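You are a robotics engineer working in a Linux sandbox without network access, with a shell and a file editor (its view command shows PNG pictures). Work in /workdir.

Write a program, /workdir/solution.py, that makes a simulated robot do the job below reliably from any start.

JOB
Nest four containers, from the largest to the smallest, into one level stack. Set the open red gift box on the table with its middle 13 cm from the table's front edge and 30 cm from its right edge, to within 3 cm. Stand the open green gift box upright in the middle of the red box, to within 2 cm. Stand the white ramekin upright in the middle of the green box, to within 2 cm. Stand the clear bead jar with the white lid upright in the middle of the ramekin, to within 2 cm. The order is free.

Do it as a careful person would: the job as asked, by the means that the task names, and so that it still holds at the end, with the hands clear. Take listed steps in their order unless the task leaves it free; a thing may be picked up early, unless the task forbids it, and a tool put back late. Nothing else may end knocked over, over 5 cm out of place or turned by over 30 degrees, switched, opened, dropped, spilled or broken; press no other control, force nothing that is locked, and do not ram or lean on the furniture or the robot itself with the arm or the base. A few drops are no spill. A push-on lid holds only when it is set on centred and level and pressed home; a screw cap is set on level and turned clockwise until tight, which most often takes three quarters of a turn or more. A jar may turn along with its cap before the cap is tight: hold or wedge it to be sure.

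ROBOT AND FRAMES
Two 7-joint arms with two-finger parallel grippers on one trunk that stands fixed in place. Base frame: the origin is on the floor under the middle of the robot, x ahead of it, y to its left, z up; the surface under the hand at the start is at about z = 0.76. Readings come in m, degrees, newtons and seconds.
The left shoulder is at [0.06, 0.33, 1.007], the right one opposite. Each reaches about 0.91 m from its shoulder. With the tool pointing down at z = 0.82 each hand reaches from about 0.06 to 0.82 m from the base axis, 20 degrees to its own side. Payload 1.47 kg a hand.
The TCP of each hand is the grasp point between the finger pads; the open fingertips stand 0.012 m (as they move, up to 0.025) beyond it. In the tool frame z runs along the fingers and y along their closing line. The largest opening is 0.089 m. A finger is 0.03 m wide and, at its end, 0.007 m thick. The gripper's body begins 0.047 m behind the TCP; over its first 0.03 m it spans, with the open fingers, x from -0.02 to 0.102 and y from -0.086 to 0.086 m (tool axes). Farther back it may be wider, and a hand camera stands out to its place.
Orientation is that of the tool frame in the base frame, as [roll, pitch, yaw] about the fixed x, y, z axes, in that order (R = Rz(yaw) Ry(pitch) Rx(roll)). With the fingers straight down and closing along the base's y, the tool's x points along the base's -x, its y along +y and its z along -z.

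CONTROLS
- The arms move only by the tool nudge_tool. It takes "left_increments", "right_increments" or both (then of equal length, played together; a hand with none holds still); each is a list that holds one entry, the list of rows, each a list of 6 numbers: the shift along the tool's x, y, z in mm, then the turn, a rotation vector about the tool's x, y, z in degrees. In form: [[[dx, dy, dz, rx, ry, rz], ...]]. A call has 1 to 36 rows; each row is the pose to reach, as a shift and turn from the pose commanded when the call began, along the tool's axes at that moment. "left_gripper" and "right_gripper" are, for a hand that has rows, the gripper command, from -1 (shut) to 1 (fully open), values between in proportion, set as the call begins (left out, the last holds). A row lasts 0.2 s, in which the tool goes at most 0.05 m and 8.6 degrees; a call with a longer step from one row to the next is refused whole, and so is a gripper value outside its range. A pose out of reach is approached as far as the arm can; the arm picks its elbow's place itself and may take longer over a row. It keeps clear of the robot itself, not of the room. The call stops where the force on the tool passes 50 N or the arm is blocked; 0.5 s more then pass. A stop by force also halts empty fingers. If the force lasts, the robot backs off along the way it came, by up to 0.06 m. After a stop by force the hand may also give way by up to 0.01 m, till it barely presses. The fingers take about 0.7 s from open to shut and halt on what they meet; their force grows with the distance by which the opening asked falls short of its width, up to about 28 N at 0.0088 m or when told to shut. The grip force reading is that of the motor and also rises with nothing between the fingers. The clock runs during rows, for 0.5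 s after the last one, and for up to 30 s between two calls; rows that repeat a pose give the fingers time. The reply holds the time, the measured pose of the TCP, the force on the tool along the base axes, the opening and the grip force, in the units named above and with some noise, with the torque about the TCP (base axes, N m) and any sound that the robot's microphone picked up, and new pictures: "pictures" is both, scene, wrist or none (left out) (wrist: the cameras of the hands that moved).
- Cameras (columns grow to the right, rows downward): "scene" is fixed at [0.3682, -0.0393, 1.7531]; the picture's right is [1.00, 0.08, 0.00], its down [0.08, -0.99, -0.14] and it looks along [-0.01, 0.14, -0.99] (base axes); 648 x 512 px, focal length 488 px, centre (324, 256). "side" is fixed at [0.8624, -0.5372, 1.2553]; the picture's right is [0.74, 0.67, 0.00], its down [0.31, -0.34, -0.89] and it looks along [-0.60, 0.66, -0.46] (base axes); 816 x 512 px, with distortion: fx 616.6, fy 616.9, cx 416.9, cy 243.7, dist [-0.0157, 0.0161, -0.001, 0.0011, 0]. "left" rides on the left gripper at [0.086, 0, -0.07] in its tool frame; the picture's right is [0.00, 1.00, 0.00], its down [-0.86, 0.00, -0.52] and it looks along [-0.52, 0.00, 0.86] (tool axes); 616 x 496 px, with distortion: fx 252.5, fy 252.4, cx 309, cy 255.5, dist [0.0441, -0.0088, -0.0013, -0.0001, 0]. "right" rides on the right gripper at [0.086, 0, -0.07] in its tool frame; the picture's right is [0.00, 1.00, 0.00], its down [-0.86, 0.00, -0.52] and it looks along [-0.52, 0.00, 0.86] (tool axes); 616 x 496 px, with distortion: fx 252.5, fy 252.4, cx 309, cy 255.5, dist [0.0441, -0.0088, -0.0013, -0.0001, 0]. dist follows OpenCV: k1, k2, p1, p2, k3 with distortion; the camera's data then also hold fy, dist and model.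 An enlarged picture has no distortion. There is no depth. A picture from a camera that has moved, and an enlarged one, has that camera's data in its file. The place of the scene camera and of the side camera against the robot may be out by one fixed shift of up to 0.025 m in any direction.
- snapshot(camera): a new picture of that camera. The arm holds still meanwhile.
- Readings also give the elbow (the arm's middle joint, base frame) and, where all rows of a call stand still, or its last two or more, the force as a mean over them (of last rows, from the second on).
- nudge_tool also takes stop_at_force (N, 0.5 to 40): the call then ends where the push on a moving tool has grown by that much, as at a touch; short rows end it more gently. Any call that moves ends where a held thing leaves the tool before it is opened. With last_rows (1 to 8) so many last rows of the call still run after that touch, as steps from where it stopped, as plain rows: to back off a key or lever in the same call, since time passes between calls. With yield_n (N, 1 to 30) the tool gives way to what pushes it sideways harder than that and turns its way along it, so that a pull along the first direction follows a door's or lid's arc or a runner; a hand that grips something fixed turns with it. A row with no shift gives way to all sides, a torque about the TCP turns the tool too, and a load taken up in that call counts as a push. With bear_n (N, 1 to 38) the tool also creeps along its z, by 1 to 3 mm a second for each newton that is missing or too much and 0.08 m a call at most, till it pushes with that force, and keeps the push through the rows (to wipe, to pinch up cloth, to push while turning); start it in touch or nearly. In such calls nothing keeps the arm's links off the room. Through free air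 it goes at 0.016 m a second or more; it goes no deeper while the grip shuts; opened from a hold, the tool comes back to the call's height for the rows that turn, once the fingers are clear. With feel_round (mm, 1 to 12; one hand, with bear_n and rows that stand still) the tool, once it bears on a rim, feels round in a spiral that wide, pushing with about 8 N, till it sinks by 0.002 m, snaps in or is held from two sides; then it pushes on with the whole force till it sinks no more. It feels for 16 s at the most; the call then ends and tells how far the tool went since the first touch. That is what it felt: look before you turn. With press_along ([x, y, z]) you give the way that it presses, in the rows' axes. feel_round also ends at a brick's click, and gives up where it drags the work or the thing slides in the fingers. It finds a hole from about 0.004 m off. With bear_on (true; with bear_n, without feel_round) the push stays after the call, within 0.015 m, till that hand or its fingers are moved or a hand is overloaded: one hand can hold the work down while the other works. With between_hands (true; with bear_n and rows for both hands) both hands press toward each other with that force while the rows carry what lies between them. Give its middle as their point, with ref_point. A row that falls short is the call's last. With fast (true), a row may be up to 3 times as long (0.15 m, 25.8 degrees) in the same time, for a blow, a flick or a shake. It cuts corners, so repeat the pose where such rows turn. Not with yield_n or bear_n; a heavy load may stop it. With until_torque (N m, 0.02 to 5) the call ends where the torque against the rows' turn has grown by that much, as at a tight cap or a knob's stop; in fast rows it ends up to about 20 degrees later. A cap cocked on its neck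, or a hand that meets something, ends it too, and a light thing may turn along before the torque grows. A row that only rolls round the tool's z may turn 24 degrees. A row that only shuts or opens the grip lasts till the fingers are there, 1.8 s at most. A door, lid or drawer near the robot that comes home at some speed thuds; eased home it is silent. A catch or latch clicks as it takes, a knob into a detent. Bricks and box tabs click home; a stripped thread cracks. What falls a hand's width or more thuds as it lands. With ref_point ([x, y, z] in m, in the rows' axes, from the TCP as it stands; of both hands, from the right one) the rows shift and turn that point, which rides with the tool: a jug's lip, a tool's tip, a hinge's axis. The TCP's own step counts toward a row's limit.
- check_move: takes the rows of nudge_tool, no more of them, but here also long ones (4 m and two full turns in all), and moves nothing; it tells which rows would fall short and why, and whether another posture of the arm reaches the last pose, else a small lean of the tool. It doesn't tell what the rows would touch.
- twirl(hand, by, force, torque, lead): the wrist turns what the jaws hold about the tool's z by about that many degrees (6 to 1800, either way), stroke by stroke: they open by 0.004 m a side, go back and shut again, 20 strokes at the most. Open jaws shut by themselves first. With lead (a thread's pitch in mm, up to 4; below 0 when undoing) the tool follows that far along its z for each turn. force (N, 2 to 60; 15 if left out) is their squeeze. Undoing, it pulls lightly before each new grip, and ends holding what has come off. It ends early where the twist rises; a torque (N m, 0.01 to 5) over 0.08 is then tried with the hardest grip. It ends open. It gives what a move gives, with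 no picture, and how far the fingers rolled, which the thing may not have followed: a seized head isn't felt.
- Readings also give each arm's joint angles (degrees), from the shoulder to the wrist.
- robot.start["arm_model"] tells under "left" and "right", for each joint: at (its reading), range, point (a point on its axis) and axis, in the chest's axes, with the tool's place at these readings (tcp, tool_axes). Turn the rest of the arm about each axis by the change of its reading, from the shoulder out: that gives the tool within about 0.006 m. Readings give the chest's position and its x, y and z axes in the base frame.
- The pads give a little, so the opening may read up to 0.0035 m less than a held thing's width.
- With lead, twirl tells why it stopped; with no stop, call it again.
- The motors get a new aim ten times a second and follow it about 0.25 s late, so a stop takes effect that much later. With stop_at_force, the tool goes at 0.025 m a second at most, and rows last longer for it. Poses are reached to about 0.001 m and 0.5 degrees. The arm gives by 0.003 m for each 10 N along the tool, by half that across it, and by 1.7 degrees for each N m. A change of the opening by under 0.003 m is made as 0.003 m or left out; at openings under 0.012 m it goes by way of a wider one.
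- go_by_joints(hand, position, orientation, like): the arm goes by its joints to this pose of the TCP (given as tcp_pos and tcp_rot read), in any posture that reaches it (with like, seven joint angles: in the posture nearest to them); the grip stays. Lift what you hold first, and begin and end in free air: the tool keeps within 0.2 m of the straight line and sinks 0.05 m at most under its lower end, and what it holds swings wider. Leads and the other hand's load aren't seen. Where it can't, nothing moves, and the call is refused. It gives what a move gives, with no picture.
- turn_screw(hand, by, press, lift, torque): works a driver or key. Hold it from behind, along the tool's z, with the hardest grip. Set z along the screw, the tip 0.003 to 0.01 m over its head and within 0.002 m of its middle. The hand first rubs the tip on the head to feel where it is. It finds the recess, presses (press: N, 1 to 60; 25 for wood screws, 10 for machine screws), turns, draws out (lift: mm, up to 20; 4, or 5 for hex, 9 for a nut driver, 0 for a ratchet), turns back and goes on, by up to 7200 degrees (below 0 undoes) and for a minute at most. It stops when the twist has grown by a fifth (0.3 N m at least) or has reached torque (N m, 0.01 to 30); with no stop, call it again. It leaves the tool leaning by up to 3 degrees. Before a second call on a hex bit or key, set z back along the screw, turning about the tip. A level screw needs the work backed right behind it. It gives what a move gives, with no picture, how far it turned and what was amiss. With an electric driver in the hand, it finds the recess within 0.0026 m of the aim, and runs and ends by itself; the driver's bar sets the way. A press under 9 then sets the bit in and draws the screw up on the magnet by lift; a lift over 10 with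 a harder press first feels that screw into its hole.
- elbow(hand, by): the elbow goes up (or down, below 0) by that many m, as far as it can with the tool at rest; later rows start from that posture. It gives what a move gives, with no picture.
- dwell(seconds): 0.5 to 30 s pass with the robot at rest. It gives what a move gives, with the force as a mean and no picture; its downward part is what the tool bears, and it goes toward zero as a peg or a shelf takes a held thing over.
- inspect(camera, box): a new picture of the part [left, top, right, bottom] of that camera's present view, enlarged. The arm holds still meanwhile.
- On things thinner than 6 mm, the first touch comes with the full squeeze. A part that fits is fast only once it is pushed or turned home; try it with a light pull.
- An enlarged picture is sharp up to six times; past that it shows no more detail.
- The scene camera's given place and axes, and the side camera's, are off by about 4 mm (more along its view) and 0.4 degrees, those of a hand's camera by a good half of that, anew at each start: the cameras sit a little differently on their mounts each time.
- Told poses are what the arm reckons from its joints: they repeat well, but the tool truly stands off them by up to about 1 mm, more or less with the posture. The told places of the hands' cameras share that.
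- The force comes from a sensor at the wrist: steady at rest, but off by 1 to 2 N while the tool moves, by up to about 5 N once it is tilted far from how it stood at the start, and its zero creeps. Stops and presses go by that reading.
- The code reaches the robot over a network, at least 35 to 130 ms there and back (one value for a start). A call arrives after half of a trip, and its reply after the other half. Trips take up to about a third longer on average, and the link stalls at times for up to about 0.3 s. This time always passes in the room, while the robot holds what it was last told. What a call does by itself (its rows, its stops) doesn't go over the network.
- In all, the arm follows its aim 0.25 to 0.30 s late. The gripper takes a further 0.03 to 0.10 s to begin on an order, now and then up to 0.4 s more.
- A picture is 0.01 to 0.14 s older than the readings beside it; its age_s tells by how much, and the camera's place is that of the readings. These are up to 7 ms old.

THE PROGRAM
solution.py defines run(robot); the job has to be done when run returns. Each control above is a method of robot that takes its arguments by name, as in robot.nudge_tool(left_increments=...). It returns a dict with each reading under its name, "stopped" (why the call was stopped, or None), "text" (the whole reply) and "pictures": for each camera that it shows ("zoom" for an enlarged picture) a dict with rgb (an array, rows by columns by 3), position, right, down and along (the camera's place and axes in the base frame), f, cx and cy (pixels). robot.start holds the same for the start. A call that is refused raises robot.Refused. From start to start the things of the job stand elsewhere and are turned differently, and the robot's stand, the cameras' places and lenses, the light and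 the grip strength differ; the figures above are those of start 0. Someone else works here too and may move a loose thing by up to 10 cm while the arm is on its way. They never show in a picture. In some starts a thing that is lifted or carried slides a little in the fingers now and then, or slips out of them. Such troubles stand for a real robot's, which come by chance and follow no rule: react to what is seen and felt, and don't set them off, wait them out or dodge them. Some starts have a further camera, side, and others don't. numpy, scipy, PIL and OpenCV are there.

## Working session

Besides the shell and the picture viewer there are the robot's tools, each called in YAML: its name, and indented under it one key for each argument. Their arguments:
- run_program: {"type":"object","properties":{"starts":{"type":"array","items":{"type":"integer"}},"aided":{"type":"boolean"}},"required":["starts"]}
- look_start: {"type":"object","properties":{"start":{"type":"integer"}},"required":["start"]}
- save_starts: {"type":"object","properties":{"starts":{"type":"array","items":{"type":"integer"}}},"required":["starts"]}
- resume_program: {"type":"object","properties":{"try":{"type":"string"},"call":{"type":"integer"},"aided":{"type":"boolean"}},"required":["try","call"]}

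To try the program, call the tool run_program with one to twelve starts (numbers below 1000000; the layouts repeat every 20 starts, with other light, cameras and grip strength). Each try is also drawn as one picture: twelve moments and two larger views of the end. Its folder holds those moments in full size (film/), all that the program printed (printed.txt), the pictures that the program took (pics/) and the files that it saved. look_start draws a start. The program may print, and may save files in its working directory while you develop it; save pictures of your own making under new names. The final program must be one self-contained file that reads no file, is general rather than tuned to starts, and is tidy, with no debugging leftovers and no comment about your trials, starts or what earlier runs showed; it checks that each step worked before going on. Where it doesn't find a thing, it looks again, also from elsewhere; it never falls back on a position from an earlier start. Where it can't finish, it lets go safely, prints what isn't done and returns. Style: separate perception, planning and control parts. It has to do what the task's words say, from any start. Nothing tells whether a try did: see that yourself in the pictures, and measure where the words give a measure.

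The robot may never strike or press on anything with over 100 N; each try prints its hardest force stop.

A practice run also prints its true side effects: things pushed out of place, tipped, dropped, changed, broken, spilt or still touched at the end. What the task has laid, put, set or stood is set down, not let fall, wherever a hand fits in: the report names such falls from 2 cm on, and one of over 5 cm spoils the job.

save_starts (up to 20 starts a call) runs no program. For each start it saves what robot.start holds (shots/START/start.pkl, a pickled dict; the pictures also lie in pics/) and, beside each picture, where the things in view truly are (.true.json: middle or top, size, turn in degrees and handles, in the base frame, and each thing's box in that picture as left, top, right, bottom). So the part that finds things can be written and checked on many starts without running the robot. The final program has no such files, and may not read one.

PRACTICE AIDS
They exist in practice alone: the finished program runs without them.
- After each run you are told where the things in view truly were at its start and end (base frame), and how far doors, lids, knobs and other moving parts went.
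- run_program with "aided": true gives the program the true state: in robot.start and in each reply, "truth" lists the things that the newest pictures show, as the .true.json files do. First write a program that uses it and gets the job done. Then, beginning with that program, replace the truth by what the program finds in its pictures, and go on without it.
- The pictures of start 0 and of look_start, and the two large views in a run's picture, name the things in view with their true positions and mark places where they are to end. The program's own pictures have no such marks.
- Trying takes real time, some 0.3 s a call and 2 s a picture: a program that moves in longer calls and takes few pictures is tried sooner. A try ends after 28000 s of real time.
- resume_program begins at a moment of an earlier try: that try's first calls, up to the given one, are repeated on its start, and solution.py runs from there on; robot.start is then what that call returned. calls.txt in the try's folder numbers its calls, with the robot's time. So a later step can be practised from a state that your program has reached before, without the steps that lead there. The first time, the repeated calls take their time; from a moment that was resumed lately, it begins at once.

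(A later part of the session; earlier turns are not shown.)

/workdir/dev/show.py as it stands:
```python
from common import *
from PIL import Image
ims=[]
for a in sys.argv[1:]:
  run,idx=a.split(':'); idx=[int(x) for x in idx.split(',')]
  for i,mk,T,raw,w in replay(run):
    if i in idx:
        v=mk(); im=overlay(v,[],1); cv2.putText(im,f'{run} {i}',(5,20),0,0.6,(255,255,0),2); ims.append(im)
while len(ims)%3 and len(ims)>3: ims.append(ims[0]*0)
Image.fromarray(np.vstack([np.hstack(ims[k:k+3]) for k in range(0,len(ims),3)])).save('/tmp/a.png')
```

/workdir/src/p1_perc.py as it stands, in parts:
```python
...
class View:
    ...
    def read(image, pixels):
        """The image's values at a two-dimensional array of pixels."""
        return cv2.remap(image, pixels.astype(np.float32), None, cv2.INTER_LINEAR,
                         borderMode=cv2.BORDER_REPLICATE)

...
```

run_program:
  starts: [0,1,2,3,4]
  aided: true

```text
start 0: the program ran to its end; ended at 353 s after 209 calls; force stops 0; side effects: none; picture: runs/008_start0/film.png
truly, at the start (base frame, m): gift box middle [0.38, 0.17, 0.781], turned -90.0 degrees; table front strip top [0.385, 0.55, 0.76], turned -90.0 degrees; gift box middle [0.367, 0.355, 0.786], turned -90.0 degrees; gift box top [0.38, 0.17, 0.764], turned -90.0 degrees; ramekin middle [0.444, -0.203, 0.783], turned -36.0 degrees; green parcel top [0.367, 0.355, 0.764], turned -90.0 degrees; bead jar middle [0.665, -0.022, 0.8], turned 143.0 degrees; dish top [0.444, -0.203, 0.768], turned -36.0 degrees; gem picker pen middle [0.612, 0.29, 0.765], turned 83.0 degrees; tweezer leg middle [0.621, 0.237, 0.764], turned to -0.0 degrees (shut 0.0, open 5.0); steel tweezers middle [0.612, 0.232, 0.764],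 turned 177.0 degrees; glue cap middle [0.715, 0.31, 0.77], turned -90.0 degrees; embossing folder lid middle [0.639, -0.154, 0.798], turned to -0.0 degrees (shut 0.0, open 115.0); press bed middle [0.64, -0.155, 0.791], slid to 0.0 (shut 0.0, open 0.21); press crank middle [0.765, -0.253, 0.884], turned to 0.0 degrees (shut 0.0, open 360.0); gold gem box lid middle [0.723, 0.175, 0.776], turned to -0.0 degrees (shut 0.0, open 150.0)
truly, at the end (base frame, m): gift box middle [0.377, -0.071, 0.781], turned -88.0 degrees; table front strip top [0.385, 0.55, 0.76], turned -90.0 degrees; gift box middle [0.374, -0.073, 0.79], turned -88.0 degrees; gift box top [0.377, -0.071, 0.764], turned -88.0 degrees; ramekin middle [0.38, -0.219, 0.783], turned -36.0 degrees; green parcel top [0.374, -0.073, 0.768], turned -88.0 degrees; bead jar middle [0.665, -0.022, 0.8], turned 143.0 degrees; dish top [0.38, -0.219, 0.768], turned -36.0 degrees; gem picker pen middle [0.612, 0.29, 0.765], turned 83.0 degrees
truly, parts that move: tweezer leg turns from 0 (shut) to 5 (open) degrees: -0 at the start, -0 to -0 on the way, -0 at the end; embossing folder lid turns from 0 (shut) to 115 (open) degrees: -0 at the start, -0 to -0 on the way, -0 at the end; press bed slides from 0 (shut) to 210 (open) mm: 0 at the start, 0 to 0 on the way, 0 at the end; press crank turns from 0 (shut) to 360 (open) degrees: 0 at the start, 0 to 0 on the way, 0 at the end; gold gem box lid turns from 0 (shut) to 150 (open) degrees: -0 at the start, -0 to -0 on the way, -0 at the end; press roller turns from 0 (shut) to 360 (open) degrees: 0 at the start, 0 to 0 on the way, 0 at the end; star punch lever turns from 0 (shut) to 21 (open) degrees: -0 at the start, -0 to -0 on the way, -0 at the end
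inject green box [0, 0.03]
Setback: the green box has slipped out of the fingers.
inject ramekin [0, -0.03]
Setback: the ramekin has slipped out of the fingers.
Setback: the hand met something on its way to the green box.
Setback: the hand met something on its way to the green box.
Setback: the hand met something on its way to the green box.
Setback: the hand met something on its way to the green box.
Setback: no hand can reach the green box.
Setback: no hand can reach the green box.
Setback: no hand can reach the green box.
Setback: no hand can reach the green box.
Setback: no hand can reach the green box.
Setback: no hand can reach the green box.
Setback: no hand can reach the green box.
Setback: no hand can reach the green box.
Setback: no hand can reach the green box.
Setback: no hand can reach the green box.
Setback: no hand can reach the green box.
Setback: no hand can reach the green box.
Setback: no hand can reach the green box.
Setback: no hand can reach the green box.
Setback: no hand can reach the green box.
Setback: no hand can reach the green box.
Setback: no hand can reach the green box.
Setback: no hand can reach the green box.
Setback: no hand can reach the green box.
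Setback: no hand can reach the green box.
Setback: no hand can reach the green box.
Not in place: red box, green box, ramekin, bead jar.
time 353 cpu 54

start 1: the program ran to its end; ended at 2241 s after 833 calls; force stops 0; side effects: dish tipped; picture: runs/008_start1/film.png
truly, at the start (base frame, m): gift box middle [0.406, 0.119, 0.781], turned -60.0 degrees; table front strip top [0.385, 0.5, 0.76], turned -90.0 degrees; gift box middle [0.364, 0.324, 0.786], turned -90.0 degrees; gift box top [0.406, 0.119, 0.764], turned -60.0 degrees; ramekin middle [0.514, -0.304, 0.783], turned -28.0 degrees; green parcel top [0.364, 0.324, 0.764], turned -90.0 degrees; bead jar middle [0.607, 0.031, 0.8], turned -100.0 degrees; dish top [0.514, -0.304, 0.768], turned -28.0 degrees; press crank middle [0.765, -0.303, 0.884], turned to 0.0 degrees (shut 0.0, open 360.0); embossing folder lid middle [0.639, -0.204, 0.798], turned to -0.0 degrees (shut 0.0, open 115.0); green card offcut middle [0.66, -0.345, 0.76], turned -19.0 degrees; press bed middle [0.64, -0.205, 0.791], slid to 0.0 (shut 0.0, open 0.21); press roller middle [0.765, -0.205, 0.817], turned to 0.0 degrees (shut 0.0, open 360.0); bead jar lid middle [0.607, 0.031, 0.838], turned -100.0 degrees; cream card sheet middle [0.73, -0.6, 0.821], its own corners [[0.651, -0.499, 0.82], [0.662, -0.709, 0.82], [0.809, -0.701, 0.82], [0.798, -0.491, 0.82]], 100% lying open; steel tweezers middle [0.612, 0.183, 0.764], turned 177.0 degrees
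truly, at the end (base frame, m): gift box middle [0.381, -0.1, 0.781], turned -90.0 degrees; table front strip top [0.385, 0.5, 0.76], turned -90.0 degrees; gift box middle [0.379, -0.1, 0.79], turned -91.0 degrees; gift box top [0.381, -0.1, 0.764], turned -90.0 degrees; ramekin middle [0.377, -0.109, 0.812], turned -3.0 degrees; green parcel top [0.379, -0.1, 0.768], turned -91.0 degrees; bead jar middle [0.607, 0.031, 0.8], turned -100.0 degrees; dish top [0.376, -0.124, 0.811], turned -3.0 degrees
truly, parts that move: press crank turns from 0 (shut) to 360 (open) degrees: 0 at the start, 0 to 0 on the way, 0 at the end; embossing folder lid turns from 0 (shut) to 115 (open) degrees: -0 at the start, -0 to -0 on the way, -0 at the end; press bed slides from 0 (shut) to 210 (open) mm: 0 at the start, 0 to 0 on the way, 0 at the end; press roller turns from 0 (shut) to 360 (open) degrees: 0 at the start, 0 to 0 on the way, 0 at the end; tweezer leg turns from 0 (shut) to 5 (open) degrees: -0 at the start, -0 to -0 on the way, -0 at the end; gold gem box lid turns from 0 (shut) to 150 (open) degrees: -0 at the start, -0 to -0 on the way, -0 at the end; star punch lever turns from 0 (shut) to 21 (open) degrees: -0 at the start, -0 to -0 on the way, -0 at the end
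Setback: the green box is no longer where it was.
inject green box [0, 0.07]
Setback: the green box has slipped out of the fingers.
inject ramekin [0, -0.06]
Setback: the ramekin has slipped out of the fingers.
Setback: the ramekin is nowhere to be seen.
Setback: the ramekin is nowhere to be seen.
Setback: the ramekin is nowhere to be seen.
Setback: the ramekin is nowhere to be seen.
Setback: the ramekin is nowhere to be seen.
Setback: the ramekin is nowhere to be seen.
Setback: the ramekin is nowhere to be seen.
Setback: the ramekin is nowhere to be seen.
Setback: the ramekin is nowhere to be seen.
Setback: the ramekin is nowhere to be seen.
Setback: the ramekin is nowhere to be seen.
Setback: the ramekin is nowhere to be seen.
Setback: the ramekin is nowhere to be seen.
Setback: the ramekin is nowhere to be seen.
Setback: the ramekin is nowhere to be seen.
Setback: the ramekin is nowhere to be seen.
Setback: the ramekin is nowhere to be seen.
Setback: the ramekin is nowhere to be seen.
Setback: the ramekin is nowhere to be seen.
Setback: the ramekin is nowhere to be seen.
Setback: the ramekin is nowhere to be seen.
Setback: the ramekin is nowhere to be seen.
Setback: the ramekin is nowhere to be seen.
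Setback: the ramekin is nowhere to be seen.
Setback: the ramekin is nowhere to be seen.
Not in place: ramekin, bead jar.
time 2241 cpu 1380

start 2: the program ran to its end; ended at 524 s after 330 calls; force stops 0; side effects: bead jar tipped; bead jar was dropped, not set down; picture: runs/008_start2/film.png
truly, at the start (base frame, m): gift box middle [0.353, 0.131, 0.781], turned -89.0 degrees; table front strip top [0.385, 0.5, 0.76], turned -90.0 degrees; gift box middle [0.331, 0.286, 0.786], turned -90.0 degrees; gift box top [0.353, 0.131, 0.764], turned -89.0 degrees; ramekin middle [0.406, -0.246, 0.783], turned -170.0 degrees; green parcel top [0.331, 0.286, 0.764], turned -90.0 degrees; bead jar middle [0.623, 0.105, 0.8], turned -54.0 degrees; dish top [0.406, -0.246, 0.768], turned -170.0 degrees; embossing folder lid middle [0.639, -0.204, 0.798], turned to -0.0 degrees (shut 0.0, open 115.0); press bed middle [0.64, -0.205, 0.791], slid to 0.0 (shut 0.0, open 0.21); press crank middle [0.765, -0.303, 0.884], turned to 0.0 degrees (shut 0.0, open 360.0); green card offcut middle [0.66, -0.345, 0.76], turned -19.0 degrees; press roller middle [0.765, -0.205, 0.817], turned to 0.0 degrees (shut 0.0, open 360.0); bead jar lid middle [0.623, 0.105, 0.838], turned -54.0 degrees; gem picker pen middle [0.612, 0.24, 0.765], turned 83.0 degrees; steel tweezers middle [0.612, 0.182, 0.764], turned 177.0 degrees
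truly, at the end (base frame, m): gift box middle [0.379, -0.098, 0.781], turned -89.0 degrees; table front strip top [0.385, 0.5, 0.76], turned -90.0 degrees; gift box middle [0.375, -0.097, 0.79], turned -89.0 degrees; gift box top [0.379, -0.098, 0.764], turned -89.0 degrees; ramekin middle [0.374, -0.1, 0.791], turned -167.0 degrees; green parcel top [0.375, -0.097, 0.768], turned -89.0 degrees; bead jar middle [0.537, -0.075, 0.789], turned -87.0 degrees; dish top [0.374, -0.1, 0.776], turned -167.0 degrees; clear mounting tape middle [0.753, 0.699, 0.765], turned -90.0 degrees; white blank tag middle [0.755, 0.768, 0.76], turned -87.0 degrees; rainbow gift tag middle [0.706, 0.542, 0.763], turned -83.0 degrees; cream blank tag middle [0.75, 0.842, 0.76], turned -94.0 degrees; paper holly leaf middle [0.735, 0.544, 0.763], turned -83.0 degrees; craft mat middle [0.692, 0.5, 0.761], turned -90.0 degrees; craft glue bottle middle [0.721, 0.497, 0.774], turned -57.0 degrees; vellum backing middle [0.713, 0.416, 0.762], turned -88.0 degrees
truly, parts that move: embossing folder lid turns from 0 (shut) to 115 (open) degrees: -0 at the start, -0 to -0 on the way, -0 at the end; press bed slides from 0 (shut) to 210 (open) mm: 0 at the start, 0 to 0 on the way, 0 at the end; press crank turns from 0 (shut) to 360 (open) degrees: 0 at the start, 0 to 0 on the way, 0 at the end; press roller turns from 0 (shut) to 360 (open) degrees: 0 at the start, 0 to 0 on the way, 0 at the end; tweezer leg turns from 0 (shut) to 5 (open) degrees: -0 at the start, -0 to -0 on the way, -0 at the end; gold gem box lid turns from 0 (shut) to 150 (open) degrees: -0 at the start, -0 to -0 on the way, -0 at the end; star punch lever turns from 0 (shut) to 21 (open) degrees: -0 at the start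, -0 to -0 on the way, -0 at the end
inject green box [0.03, 0.05]
Setback: the green box has slipped out of the fingers.
inject ramekin [0, -0.085]
Setback: the ramekin has slipped out of the fingers.
inject bead jar [0.06, 0.02]
Setback: the bead jar has slipped out of the fingers.
Setback: the bead jar is nowhere to be seen.
Setback: the bead jar is nowhere to be seen.
Setback: the bead jar is no longer where it was.
Setback: the bead jar is no longer where it was.
Setback: the bead jar is no longer where it was.
Setback: the bead jar is no longer where it was.
Setback: the bead jar is no longer where it was.
Setback: the bead jar is no longer where it was.
Setback: no hand can reach the bead jar.
Setback: the bead jar is no longer where it was.
Setback: the left hand did not get where it was sent.
Setback: the left hand did not get where it was sent.
Setback: the left hand did not get where it was sent.
Setback: the left hand did not get where it was sent.
Setback: the left hand did not get where it was sent.
Setback: the left hand did not get where it was sent.
Setback: the left hand did not get where it was sent.
Setback: the left hand did not get where it was sent.
Setback: the left hand did not get where it was sent.
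Setback: the left hand did not get where it was sent.
Setback: the left hand did not get where it was sent.
Setback: the left hand did not get where it was sent.
Setback: the left hand did not get where it was sent.
Setback: the left hand did not get where it was sent.
Setback: the left hand did not get where it was sent.
Setback: the left hand did not get where it was sent.
Setback: the left hand did not get where it was sent.
Setback: the left hand did not get where it was sent.
Not in place: bead jar.
time 524 cpu 137

start 3: the program ran to its end; ended at 2796 s after 994 calls; force stops 0; side effects: bead jar tipped; bead jar was dropped, not set down; picture: runs/008_start3/film.png
truly, at the start (base frame, m): gift box middle [0.43, 0.17, 0.781], turned -90.0 degrees; table front strip top [0.435, 0.55, 0.76], turned -90.0 degrees; gift box middle [0.392, 0.329, 0.786], turned -90.0 degrees; gift box top [0.43, 0.17, 0.764], turned -90.0 degrees; ramekin middle [0.457, -0.231, 0.783], turned -77.0 degrees; green parcel top [0.392, 0.329, 0.764], turned -90.0 degrees; bead jar middle [0.71, 0.024, 0.8], turned -63.0 degrees; dish top [0.457, -0.231, 0.768], turned -77.0 degrees; embossing folder lid middle [0.689, -0.154, 0.798], turned to -0.0 degrees (shut 0.0, open 115.0); press bed middle [0.69, -0.155, 0.791], slid to 0.0 (shut 0.0, open 0.21); steel tweezers middle [0.662, 0.232, 0.764], turned 177.0 degrees; tweezer leg middle [0.671, 0.237, 0.764], turned to -0.0 degrees (shut 0.0, open 5.0); gem picker pen middle [0.662, 0.29, 0.765], turned 83.0 degrees; bead jar lid middle [0.71, 0.024, 0.838], turned -63.0 degrees; press crank middle [0.815, -0.253, 0.884], turned to 0.0 degrees (shut 0.0, open 360.0); green card offcut middle [0.71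, -0.295, 0.76], turned -19.0 degrees
truly, at the end (base frame, m): gift box middle [0.429, -0.051, 0.781], turned -90.0 degrees; table front strip top [0.435, 0.55, 0.76], turned -90.0 degrees; gift box middle [0.426, -0.052, 0.79], turned -91.0 degrees; gift box top [0.429, -0.051, 0.764], turned -90.0 degrees; ramekin middle [0.427, -0.053, 0.791], turned -75.0 degrees; green parcel top [0.426, -0.052, 0.768], turned -91.0 degrees; bead jar middle [0.574, -0.02, 0.789], turned -86.0 degrees; dish top [0.427, -0.053, 0.776], turned -75.0 degrees
truly, parts that move: embossing folder lid turns from 0 (shut) to 115 (open) degrees: -0 at the start, -0 to -0 on the way, -0 at the end; press bed slides from 0 (shut) to 210 (open) mm: 0 at the start, 0 to 0 on the way, 0 at the end; tweezer leg turns from 0 (shut) to 5 (open) degrees: -0 at the start, -0 to -0 on the way, -0 at the end; press crank turns from 0 (shut) to 360 (open) degrees: 0 at the start, 0 to 0 on the way, 0 at the end; gold gem box lid turns from 0 (shut) to 150 (open) degrees: -0 at the start, -0 to -0 on the way, -0 at the end; press roller turns from 0 (shut) to 360 (open) degrees: 0 at the start, 0 to 0 on the way, 0 at the end; star punch lever turns from 0 (shut) to 21 (open) degrees: -0 at the start, -0 to -0 on the way, -0 at the end; hole punch lever turns from 0 (shut) to 21 (open) degrees: -0 at the start, -0 to -0 on the way, -0 at the end
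inject green box [0, 0.1]
Setback: the green box has slipped out of the fingers.
inject ramekin [0.02, -0.045]
Setback: the ramekin has slipped out of the fingers.
inject bead jar [0.075, 0.03]
Setback: the bead jar has slipped out of the fingers.
Setback: the bead jar is nowhere to be seen.
Setback: the bead jar is nowhere to be seen.
Setback: the bead jar is nowhere to be seen.
Setback: the bead jar is nowhere to be seen.
Setback: the bead jar is nowhere to be seen.
Setback: the bead jar is nowhere to be seen.
Setback: the bead jar is nowhere to be seen.
Setback: the bead jar is nowhere to be seen.
Setback: the bead jar is nowhere to be seen.
Setback: the bead jar is nowhere to be seen.
Setback: the bead jar is nowhere to be seen.
Setback: the bead jar is nowhere to be seen.
Setback: the bead jar is nowhere to be seen.
Setback: the bead jar is nowhere to be seen.
Setback: the bead jar is nowhere to be seen.
Setback: the bead jar is nowhere to be seen.
Setback: the bead jar is nowhere to be seen.
Setback: the bead jar is nowhere to be seen.
Setback: the bead jar is nowhere to be seen.
Setback: the bead jar is nowhere to be seen.
Setback: the bead jar is nowhere to be seen.
Setback: the bead jar is nowhere to be seen.
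Setback: the bead jar is nowhere to be seen.
Setback: the bead jar is nowhere to be seen.
Not in place: bead jar.
time 2796 cpu 1416

start 4: the program ran to its end; ended at 428 s after 277 calls; force stops 0; side effects: none; picture: runs/008_start4/film.png
truly, at the start (base frame, m): gift box middle [0.38, 0.12, 0.781], turned -90.0 degrees; table front strip top [0.385, 0.5, 0.76], turned -90.0 degrees; gift box middle [0.408, 0.281, 0.786], turned -90.0 degrees; gift box top [0.38, 0.12, 0.764], turned -90.0 degrees; ramekin middle [0.354, -0.279, 0.783], turned -28.0 degrees; green parcel top [0.408, 0.281, 0.764], turned -90.0 degrees; bead jar middle [0.527, 0.097, 0.8], turned 169.0 degrees; dish top [0.354, -0.279, 0.768], turned -28.0 degrees; bead jar lid middle [0.527, 0.097, 0.838], turned 169.0 degrees; embossing folder lid middle [0.639, -0.204, 0.798], turned to -0.0 degrees (shut 0.0, open 115.0); press bed middle [0.64, -0.205, 0.791], slid to 0.0 (shut 0.0, open 0.21); press crank middle [0.765, -0.303, 0.884], turned to 0.0 degrees (shut 0.0, open 360.0); steel tweezers middle [0.612, 0.182, 0.764], turned 177.0 degrees; tweezer leg middle [0.621, 0.187, 0.764], turned to -0.0 degrees (shut 0.0, open 5.0); green card offcut middle [0.66, -0.345, 0.76], turned -19.0 degrees; gem picker pen middle [0.612, 0.24, 0.765], turned 83.0 degrees
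truly, at the end (base frame, m): gift box middle [0.381, -0.048, 0.781], turned -90.0 degrees; gift box middle [0.378, -0.047, 0.79], turned -91.0 degrees; gift box top [0.381, -0.048, 0.764], turned -90.0 degrees; ramekin middle [0.378, -0.05, 0.791], turned -30.0 degrees; green parcel top [0.378, -0.047, 0.768], turned -91.0 degrees; bead jar middle [0.377, -0.05, 0.816], turned 169.0 degrees; dish top [0.378, -0.05, 0.776], turned -30.0 degrees
truly, parts that move: embossing folder lid turns from 0 (shut) to 115 (open) degrees: -0 at the start, -0 to -0 on the way, -0 at the end; press bed slides from 0 (shut) to 210 (open) mm: 0 at the start, 0 to 0 on the way, 0 at the end; press crank turns from 0 (shut) to 360 (open) degrees: 0 at the start, 0 to 0 on the way, 0 at the end; tweezer leg turns from 0 (shut) to 5 (open) degrees: -0 at the start, -0 to -0 on the way, -0 at the end; gold gem box lid turns from 0 (shut) to 150 (open) degrees: -0 at the start, -0 to -0 on the way, -0 at the end; press roller turns from 0 (shut) to 360 (open) degrees: 0 at the start, 0 to 0 on the way, 0 at the end; silver gem box lid turns from 0 (shut) to 150 (open) degrees: -0 at the start, -0 to -0 on the way, -0 at the end; hole punch lever turns from 0 (shut) to 21 (open) degrees: -0 at the start, -0 to -0 on the way, -0 at the end
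inject goal [0.0, 0.05]
Setback: the hand met something on its way to the ramekin.
Setback: the hand met something on its way to the ramekin.
Setback: the green box has gone askew in the fingers.
All four containers are nested in their place.
time 428 cpu 32
```

```bash
cd /workdir; for r in 0 1 2 3; do echo == $r; grep -v "      fit" runs/008_start$r/debug.txt | grep -A14 "^INJECT" | grep -E "INJECT|seek|picture" | cut -c1-170; done; echo; grep -v "      fit" runs/008_start0/debug.txt | grep -E "PLAN|SETBACK|stopped" | head -24 | cut -c1-190
```

```text
== 0
INJECT green box [0, 0.03]
picture 49 {'camera': 'left'}
   seek green box: [0.3738, -0.0171, 0.7887] yaw 90.5 tilt 21.1 TRUE [0.374, -0.027] z0.764 yaw -90.0 tilt 22
picture 52 {'camera': 'right'}
   seek red box: [0.3781, -0.0511, 0.7559] yaw 0.9 tilt 1.8 TRUE [0.379, -0.05] z0.76 yaw -90.0 tilt 0
INJECT ramekin [0, -0.03]
picture 100 {'camera': 'right'}
   seek ramekin: None TRUE [0.374, -0.099] z0.753 yaw -25.0 tilt 45
picture 102 {'camera': 'right'}
picture 103 {'camera': 'scene'}
== 1
INJECT green box [0, 0.07]
picture 57 {'camera': 'left'}
   seek green box: [0.3799, -0.0143, 0.7922] yaw 90.0 tilt 30.0 TRUE [0.379, -0.001] z0.76 yaw -90.0 tilt 30
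picture 60 {'camera': 'right'}
   seek red box: [0.3813, -0.101, 0.7598] yaw 0.3 tilt 0.0 TRUE [0.381, -0.1] z0.76 yaw -90.0 tilt 0
INJECT ramekin [0, -0.06]
picture 105 {'camera': 'right'}
   seek ramekin: None TRUE [0.377, -0.109] z0.752 yaw -3.0 tilt 87
picture 107 {'camera': 'right'}
picture 108 {'camera': 'scene'}
== 2
INJECT green box [0.03, 0.05]
picture 49 {'camera': 'left'}
   seek green box: [0.4078, -0.0475, 0.8001] yaw 91.1 tilt 1.2 TRUE [0.407, -0.047] z0.802 yaw -89.0 tilt 0
picture 52 {'camera': 'right'}
   seek red box: [0.3783, -0.0977, 0.7599] yaw 1.2 tilt 0.0 TRUE [0.379, -0.098] z0.76 yaw -89.0 tilt 0
INJECT ramekin [0, -0.085]
picture 93 {'camera': 'right'}
   seek ramekin: [0.3743, -0.1776, 0.7931] yaw -0.5 tilt 55.7 TRUE [0.375, -0.197] z0.75 yaw -173.0 tilt 56
picture 95 {'camera': 'right'}
   seek green box: [0.3743, -0.0967, 0.7641] yaw 91.8 tilt 0.0 TRUE [0.375, -0.097] z0.764 yaw -89.0 tilt 0
INJECT bead jar [0.06, 0.02]
picture 138 {'camera': 'left'}
   seek bead jar: [0.5513, -0.1686, 0.76] yaw -0.0 tilt 0.0 TRUE [0.537, -0.075] z0.751 yaw -87.0 tilt 88
picture 141 {'camera': 'right'}
   seek green box: [0.3734, -0.0951, 0.7682] yaw 91.7 tilt 0.4 TRUE [0.375, -0.097] z0.764 yaw -89.0 tilt 0
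== 3
INJECT green box [0, 0.1]
picture 49 {'camera': 'left'}
   seek green box: [0.4265, 0.0461, 0.7892] yaw 89.7 tilt 26.1 TRUE [0.427, 0.058] z0.76 yaw -90.0 tilt 26
picture 52 {'camera': 'right'}
   seek red box: [0.429, -0.0518, 0.7599] yaw -0.2 tilt 0.0 TRUE [0.429, -0.051] z0.76 yaw -90.0 tilt 0
INJECT ramekin [0.02, -0.045]
picture 95 {'camera': 'right'}
   seek ramekin: [0.4464, -0.0949, 0.8152] yaw 0.2 tilt 1.9 TRUE [0.446, -0.096] z0.816 yaw -76.0 tilt 0
picture 97 {'camera': 'right'}
   seek green box: [0.4247, -0.0518, 0.76] yaw 89.0 tilt 0.0 TRUE [0.425, -0.052] z0.764 yaw -91.0 tilt 0
INJECT bead jar [0.075, 0.03]
picture 140 {'camera': 'left'}
   seek bead jar: None TRUE [0.574, -0.02] z0.751 yaw -86.0 tilt 88
picture 142 {'camera': 'left'}
picture 143 {'camera': 'scene'}
   seek bead jar: None TRUE [0.574, -0.02] z0.751 yaw -86.0 tilt 88

PLAN red box left cost 0.47 heading 0 lean 0 goal [0.3793, -0.0493, 0.76] yaw 0.1 tilt 0.0
t41 left n7 g -> [0.3775, -0.1184, 0.8144] [-179.8, -0.2, -179.6] w0.0029 F[0.9, 0.2, 0.6] stopped in row 2 (left hand): the force on the tool changed by as much as w
PLAN green box left cost 0.12 heading 90 lean 0 goal [0.3793, -0.0493, 0.76] yaw 0.1 tilt 0.0
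SETBACK the green box has slipped out of the fingers
PLAN green box right cost 1.13 heading -90 lean 21 goal [0.3793, -0.0493, 0.76] yaw 0.1 tilt 0.0
t133 right n14 g -> [0.4239, -0.0487, 0.8064] [179.3, 0.8, 90.7] w0.0029 F[0.0, 0.0, -0.7] stopped in row 12 (right hand): the force on the tool changed by as much as
PLAN ramekin right cost 0.08 heading 0 lean 3 goal [0.3793, -0.0493, 0.76] yaw 0.1 tilt 0.0
SETBACK the ramekin has slipped out of the fingers
PLAN ramekin right cost 0.44 heading 1 lean 42 goal [0.3793, -0.0493, 0.76] yaw 0.1 tilt 0.0
t252 right n13 g -> [0.3796, -0.2593, 0.8069] [176.9, 0.0, -178.6] w0.0081 F[0.1, 0.0, -0.9] stopped in row 11 (right hand): the force on the tool changed by as much as
PLAN green box right cost 1.52 heading -88 lean 0 goal [0.3793, -0.0493, 0.76] yaw 0.1 tilt 0.0
t271 right n13 g -> [0.4241, -0.0715, 0.8195] [179.8, -0.1, 91.9] w0.0161 F[1.1, -0.3, 1.6] stopped in row 12 (right hand): the force on the tool changed by as much as
SETBACK the hand met something on its way to the green box
PLAN green box right cost 1.56 heading -88 lean 0 goal [0.3793, -0.0493, 0.76] yaw 0.1 tilt 0.0
t289 right n14 g -> [0.3259, -0.0745, 0.8194] [-179.8, 0.1, 92.1] w0.0156 F[0.0, -0.3, 1.3] stopped in row 13 (right hand): the force on the tool changed by as much as
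SETBACK the hand met something on its way to the green box
PLAN green box left cost 2.02 heading 92 lean 0 goal [0.3793, -0.0493, 0.76] yaw 0.1 tilt 0.0
t309 left n13 g -> [0.3249, -0.0734, 0.8255] [-180.0, -0.1, -88.1] w0.0156 F[-0.2, -0.4, -0.2] stopped in row 10 (left hand): the force on the tool changed by as much as 
SETBACK the hand met something on its way to the green box
PLAN green box left cost 2.02 heading 92 lean 0 goal [0.3793, -0.0493, 0.76] yaw 0.1 tilt 0.0
t334 left n13 g -> [0.4229, -0.0708, 0.8191] [-179.8, -0.2, -87.8] w0.0161 F[-0.5, -1.0, 0.7] stopped in row 12 (left hand): the force on the tool changed by as much as 
SETBACK the hand met something on its way to the green box
SETBACK no hand can reach the green box
SETBACK no hand can reach the green box
```

```bash
cd /workdir/dev && ls -la ../runs/008_start*/log.pkl | awk '{print $5/1e6,$9}'; df -h /workdir | tail -1; python - <<'EOF'
import pickle
for r,n in (('1',135),('3',170),('2',175)):
    p=f'/workdir/runs/008_start{r}/log.pkl'; L=pickle.load(open(p,'rb')); pickle.dump(L[:n],open(p,'wb'))
EOF
python show.py 008_start0:100 008_start1:105,107 008_start2:138 008_start3:140,142
```

```text
76.8544 ../runs/008_start0/log.pkl
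440.514 ../runs/008_start1/log.pkl
95.6201 ../runs/008_start2/log.pkl
474.351 ../runs/008_start3/log.pkl
82.2887 ../runs/008_start4/log.pkl
/dev/vda        252G  4.3G   77G   6% /
```

View /tmp/a.png

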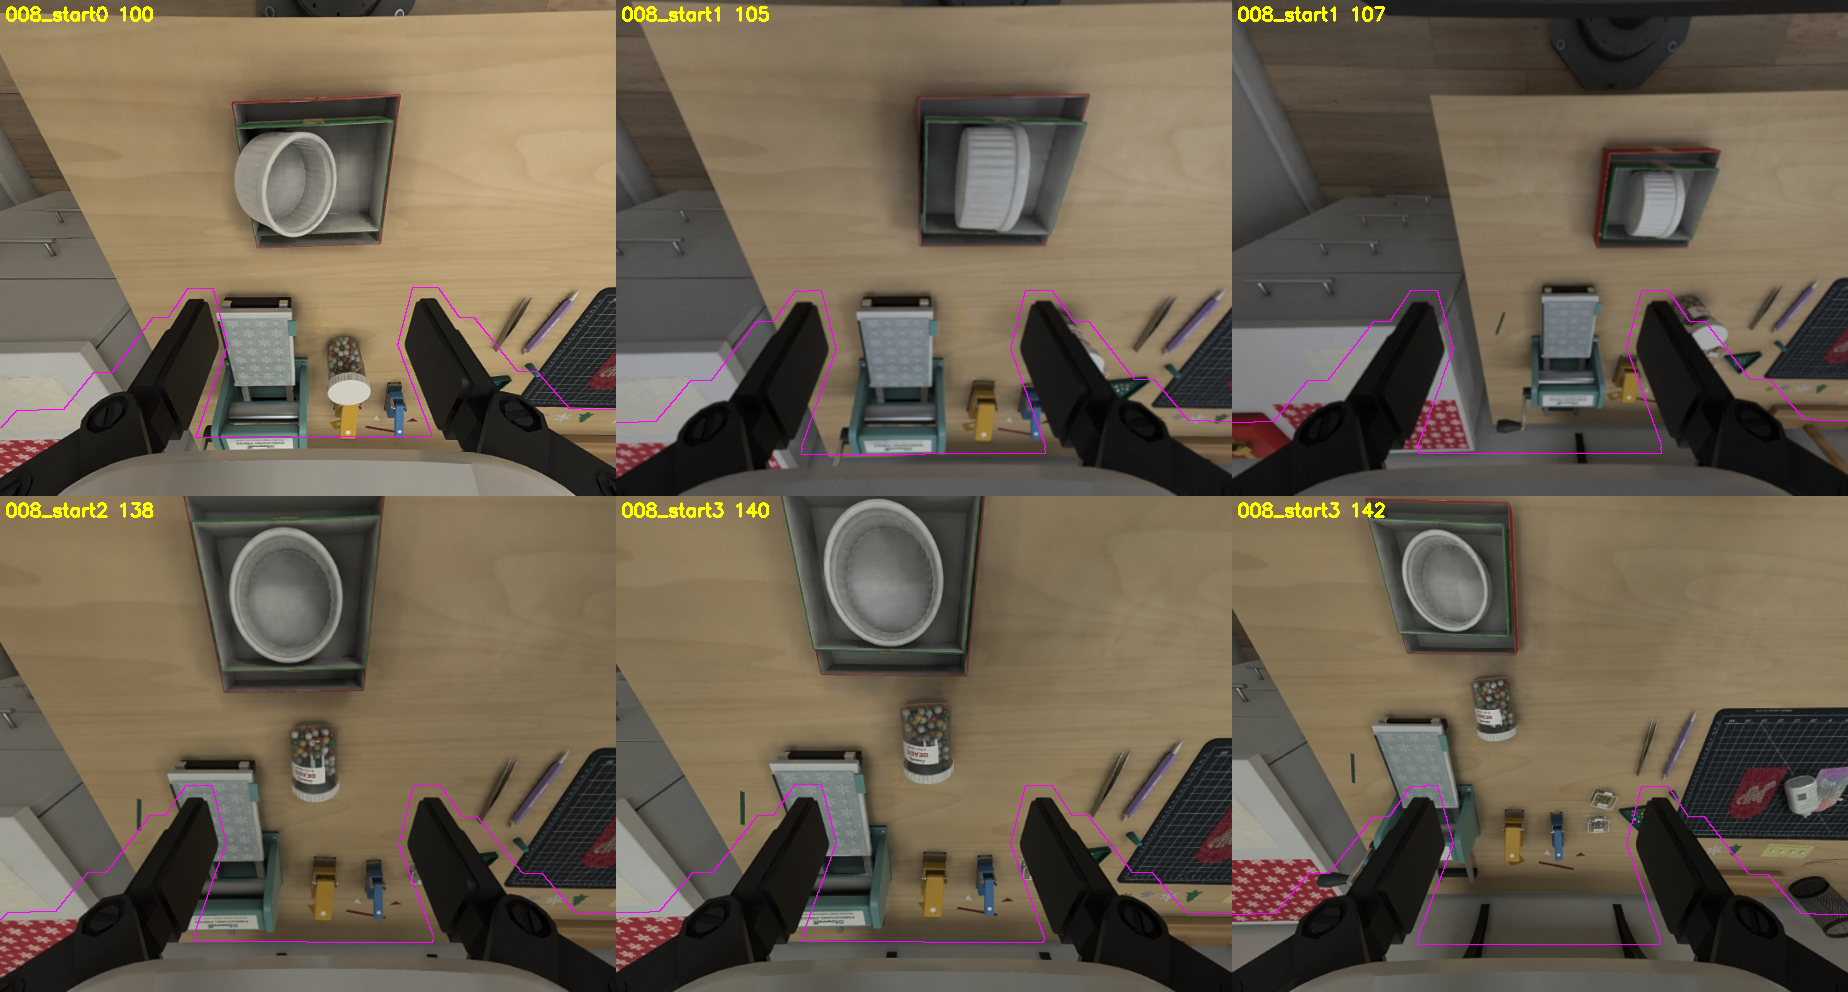

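```bash
cd /workdir && grep -v "      fit" runs/008_start2/debug.txt | grep -m1 -B12 -A4 "did not get" | cut -c1-200; grep -A3 "seek bead jar: \[0.5513" -B8 runs/008_start2/debug.txt | head -10 | cut -c1-140; python - <<'EOF'
import glob,re,numpy as np
# true slides per carry: true foot z relative to tool z at each held look
for d in sorted(glob.glob('/workdir/runs/00[5-7]*')):
    L=open(d+'/debug.txt').read().split('\n'); out=[]; cur=None
    for l in L:
        m=re.match(r't(\d+) \w+ n\d+ g(\S*) -> \[(\S+), (\S+), (\S+)\]',l)
        if m:
            t=int(m[1]); z=float(m[5]); xy=np.array([float(m[3]),float(m[4])])
            if m[2].startswith('-1'): cur=dict(t=t,z=z,xy=xy,s=0)
            if 'left the tool' in l: out.append(f"OUT t+{t-cur['t']} d{np.linalg.norm(xy-cur['xy'])*100:.0f} h{(z-cur['z'])*100:.0f}")
        m=re.match(r'\s+held_pose (\w+).*TRUE \[.*\] z(\S+)',l)
        if m and cur:
            s=(z-cur['z']-(float(m[2])-0.76))*1000
            if s-cur['s']>3.5: out.append(f"{m[1]} {s-cur['s']:.0f}mm t+{t-cur['t']} d{np.linalg.norm(xy-cur['xy'])*100:.0f} h{(z-cur['z'])*100:.0f}")
            cur['s']=s
    print(d[14:],out)
EOF
```

```text
check every row is in reach
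PLAN bead jar left cost 4.46 heading 58 lean 45 goal [0.3789, -0.099, 0.76] yaw -0.0 tilt 0.0
t500 left n9 g0.887 -> [0.5954, 0.7062, 0.9795] [-136.8, -16.3, -136.3] w0.084 F[1.4, -1.7, 0.4] 
t501 left n2 g -> [0.6138, 0.6725, 0.9405] [-137.2, -16.6, -136.7] w0.084 F[1.1, -1.1, 1.3] 
t502 left n5 g -> [0.622, 0.6554, 0.9246] [-137.1, -16.7, -136.8] w0.084 F[1.1, -1.6, 0.6] 
picture 310 {'camera': 'left'}
   track bead jar: [0.6355, 0.5607, 0.8473] yaw -3.6 tilt 62.9 TRUE [0.537, -0.075] z0.751 yaw -87.0 tilt 88
t506 left n14 g -> [0.6375, 0.6207, 0.8776] [-134.5, -20.5, -139.3] w0.084 F[1.5, -1.8, 0.6] 
picture 312 {'camera': 'left'}
   track bead jar: [0.633, 0.5568, 0.8549] yaw -5.3 tilt 67.0 TRUE [0.537, -0.075] z0.751 yaw -87.0 tilt 88
SETBACK the bead jar is no longer where it was
t508 left n7 g -> [0.6111, 0.6813, 0.9349] [-134.4, -20.4, -139.2] w0.084 F[1.5, -1.9, 0.7] 
SETBACK the left hand did not get where it was sent
t509 left n5 g -> [0.6097, 0.6822, 0.9358] [-134.4, -20.5, -139.2] w0.084 F[1.5, -1.7, 0.5] 
SETBACK the left hand did not get where it was sent
t510 left n5 g -> [0.6077, 0.6837, 0.9376] [-134.4, -20.5, -139.2] w0.084 F[1.5, -1.8, 0.5] 
SETBACK the left hand did not get where it was sent
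      fit s1.00 v1.00 c0.53 [0.3656, -0.1129, 0.8095] yaw -0.2 tilt 15.1
      fit s1.00 v1.00 c0.54 [0.3664, -0.1122, 0.8093] yaw -0.4 tilt 14.3
      fit s1.00 v1.00 c0.54 [0.3675, -0.1141, 0.8097] yaw -1.2 tilt 15.5
      fit s1.00 v1.00 c0.54 [0.3663, -0.1122, 0.8093] yaw -0.5 tilt 14.4
      fit s1.00 v1.00 c0.54 [0.3685, -0.1121, 0.809] yaw -1.5 tilt 13.8
      fit s1.00 v1.00 c0.55 [0.3788, -0.0892, 0.8071] yaw 1.3 tilt 6.0
      fit s1.00 v1.00 c0.55 [0.3786, -0.0872, 0.8074] yaw -0.4 tilt 6.9
      fit s1.00 v1.00 c0.48 [0.3718, -0.1117, 0.8085] yaw -3.2 tilt 13.1
   seek bead jar: [0.5513, -0.1686, 0.76] yaw -0.0 tilt 0.0 TRUE [0.537, -0.075] z0.751 yaw -87.0 tilt 88
t235 left n16 g1.0 -> [0.3377, 0.4798, 1.0498] [-179.9, 0.1, -151.9] w0.0887 F[-0.3, -0.4, 0.2] 
005_start3 []
005_start4 []
006_start0 ['red 16mm t+7 d22 h2']
006_start1 ['red 18mm t+8 d29 h2']
006_start2 []
006_start5 []
006_start6 []
006_start7 ['red 16mm t+7 d21 h2', 'green 20mm t+1 d0 h2', 'ramekin 5mm t+11 d20 h1']
006_start8 []
006_start9 ['red 21mm t+5 d14 h2']
007_start10 ['green 20mm t+5 d22 h2', 'OUT t+8 d30 h5']
007_start11 []
007_start12 ['ramekin 8mm t+5 d17 h8']
007_start13 ['OUT t+7 d29 h6', 'green 5mm t+4 d17 h6']
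007_start14 ['ramekin 5mm t+5 d19 h8']
007_start15 []
007_start16 []
007_start17 []
007_start18 ['green 20mm t+5 d18 h2', 'green 9mm t+10 d40 h4']
007_start19 []
```

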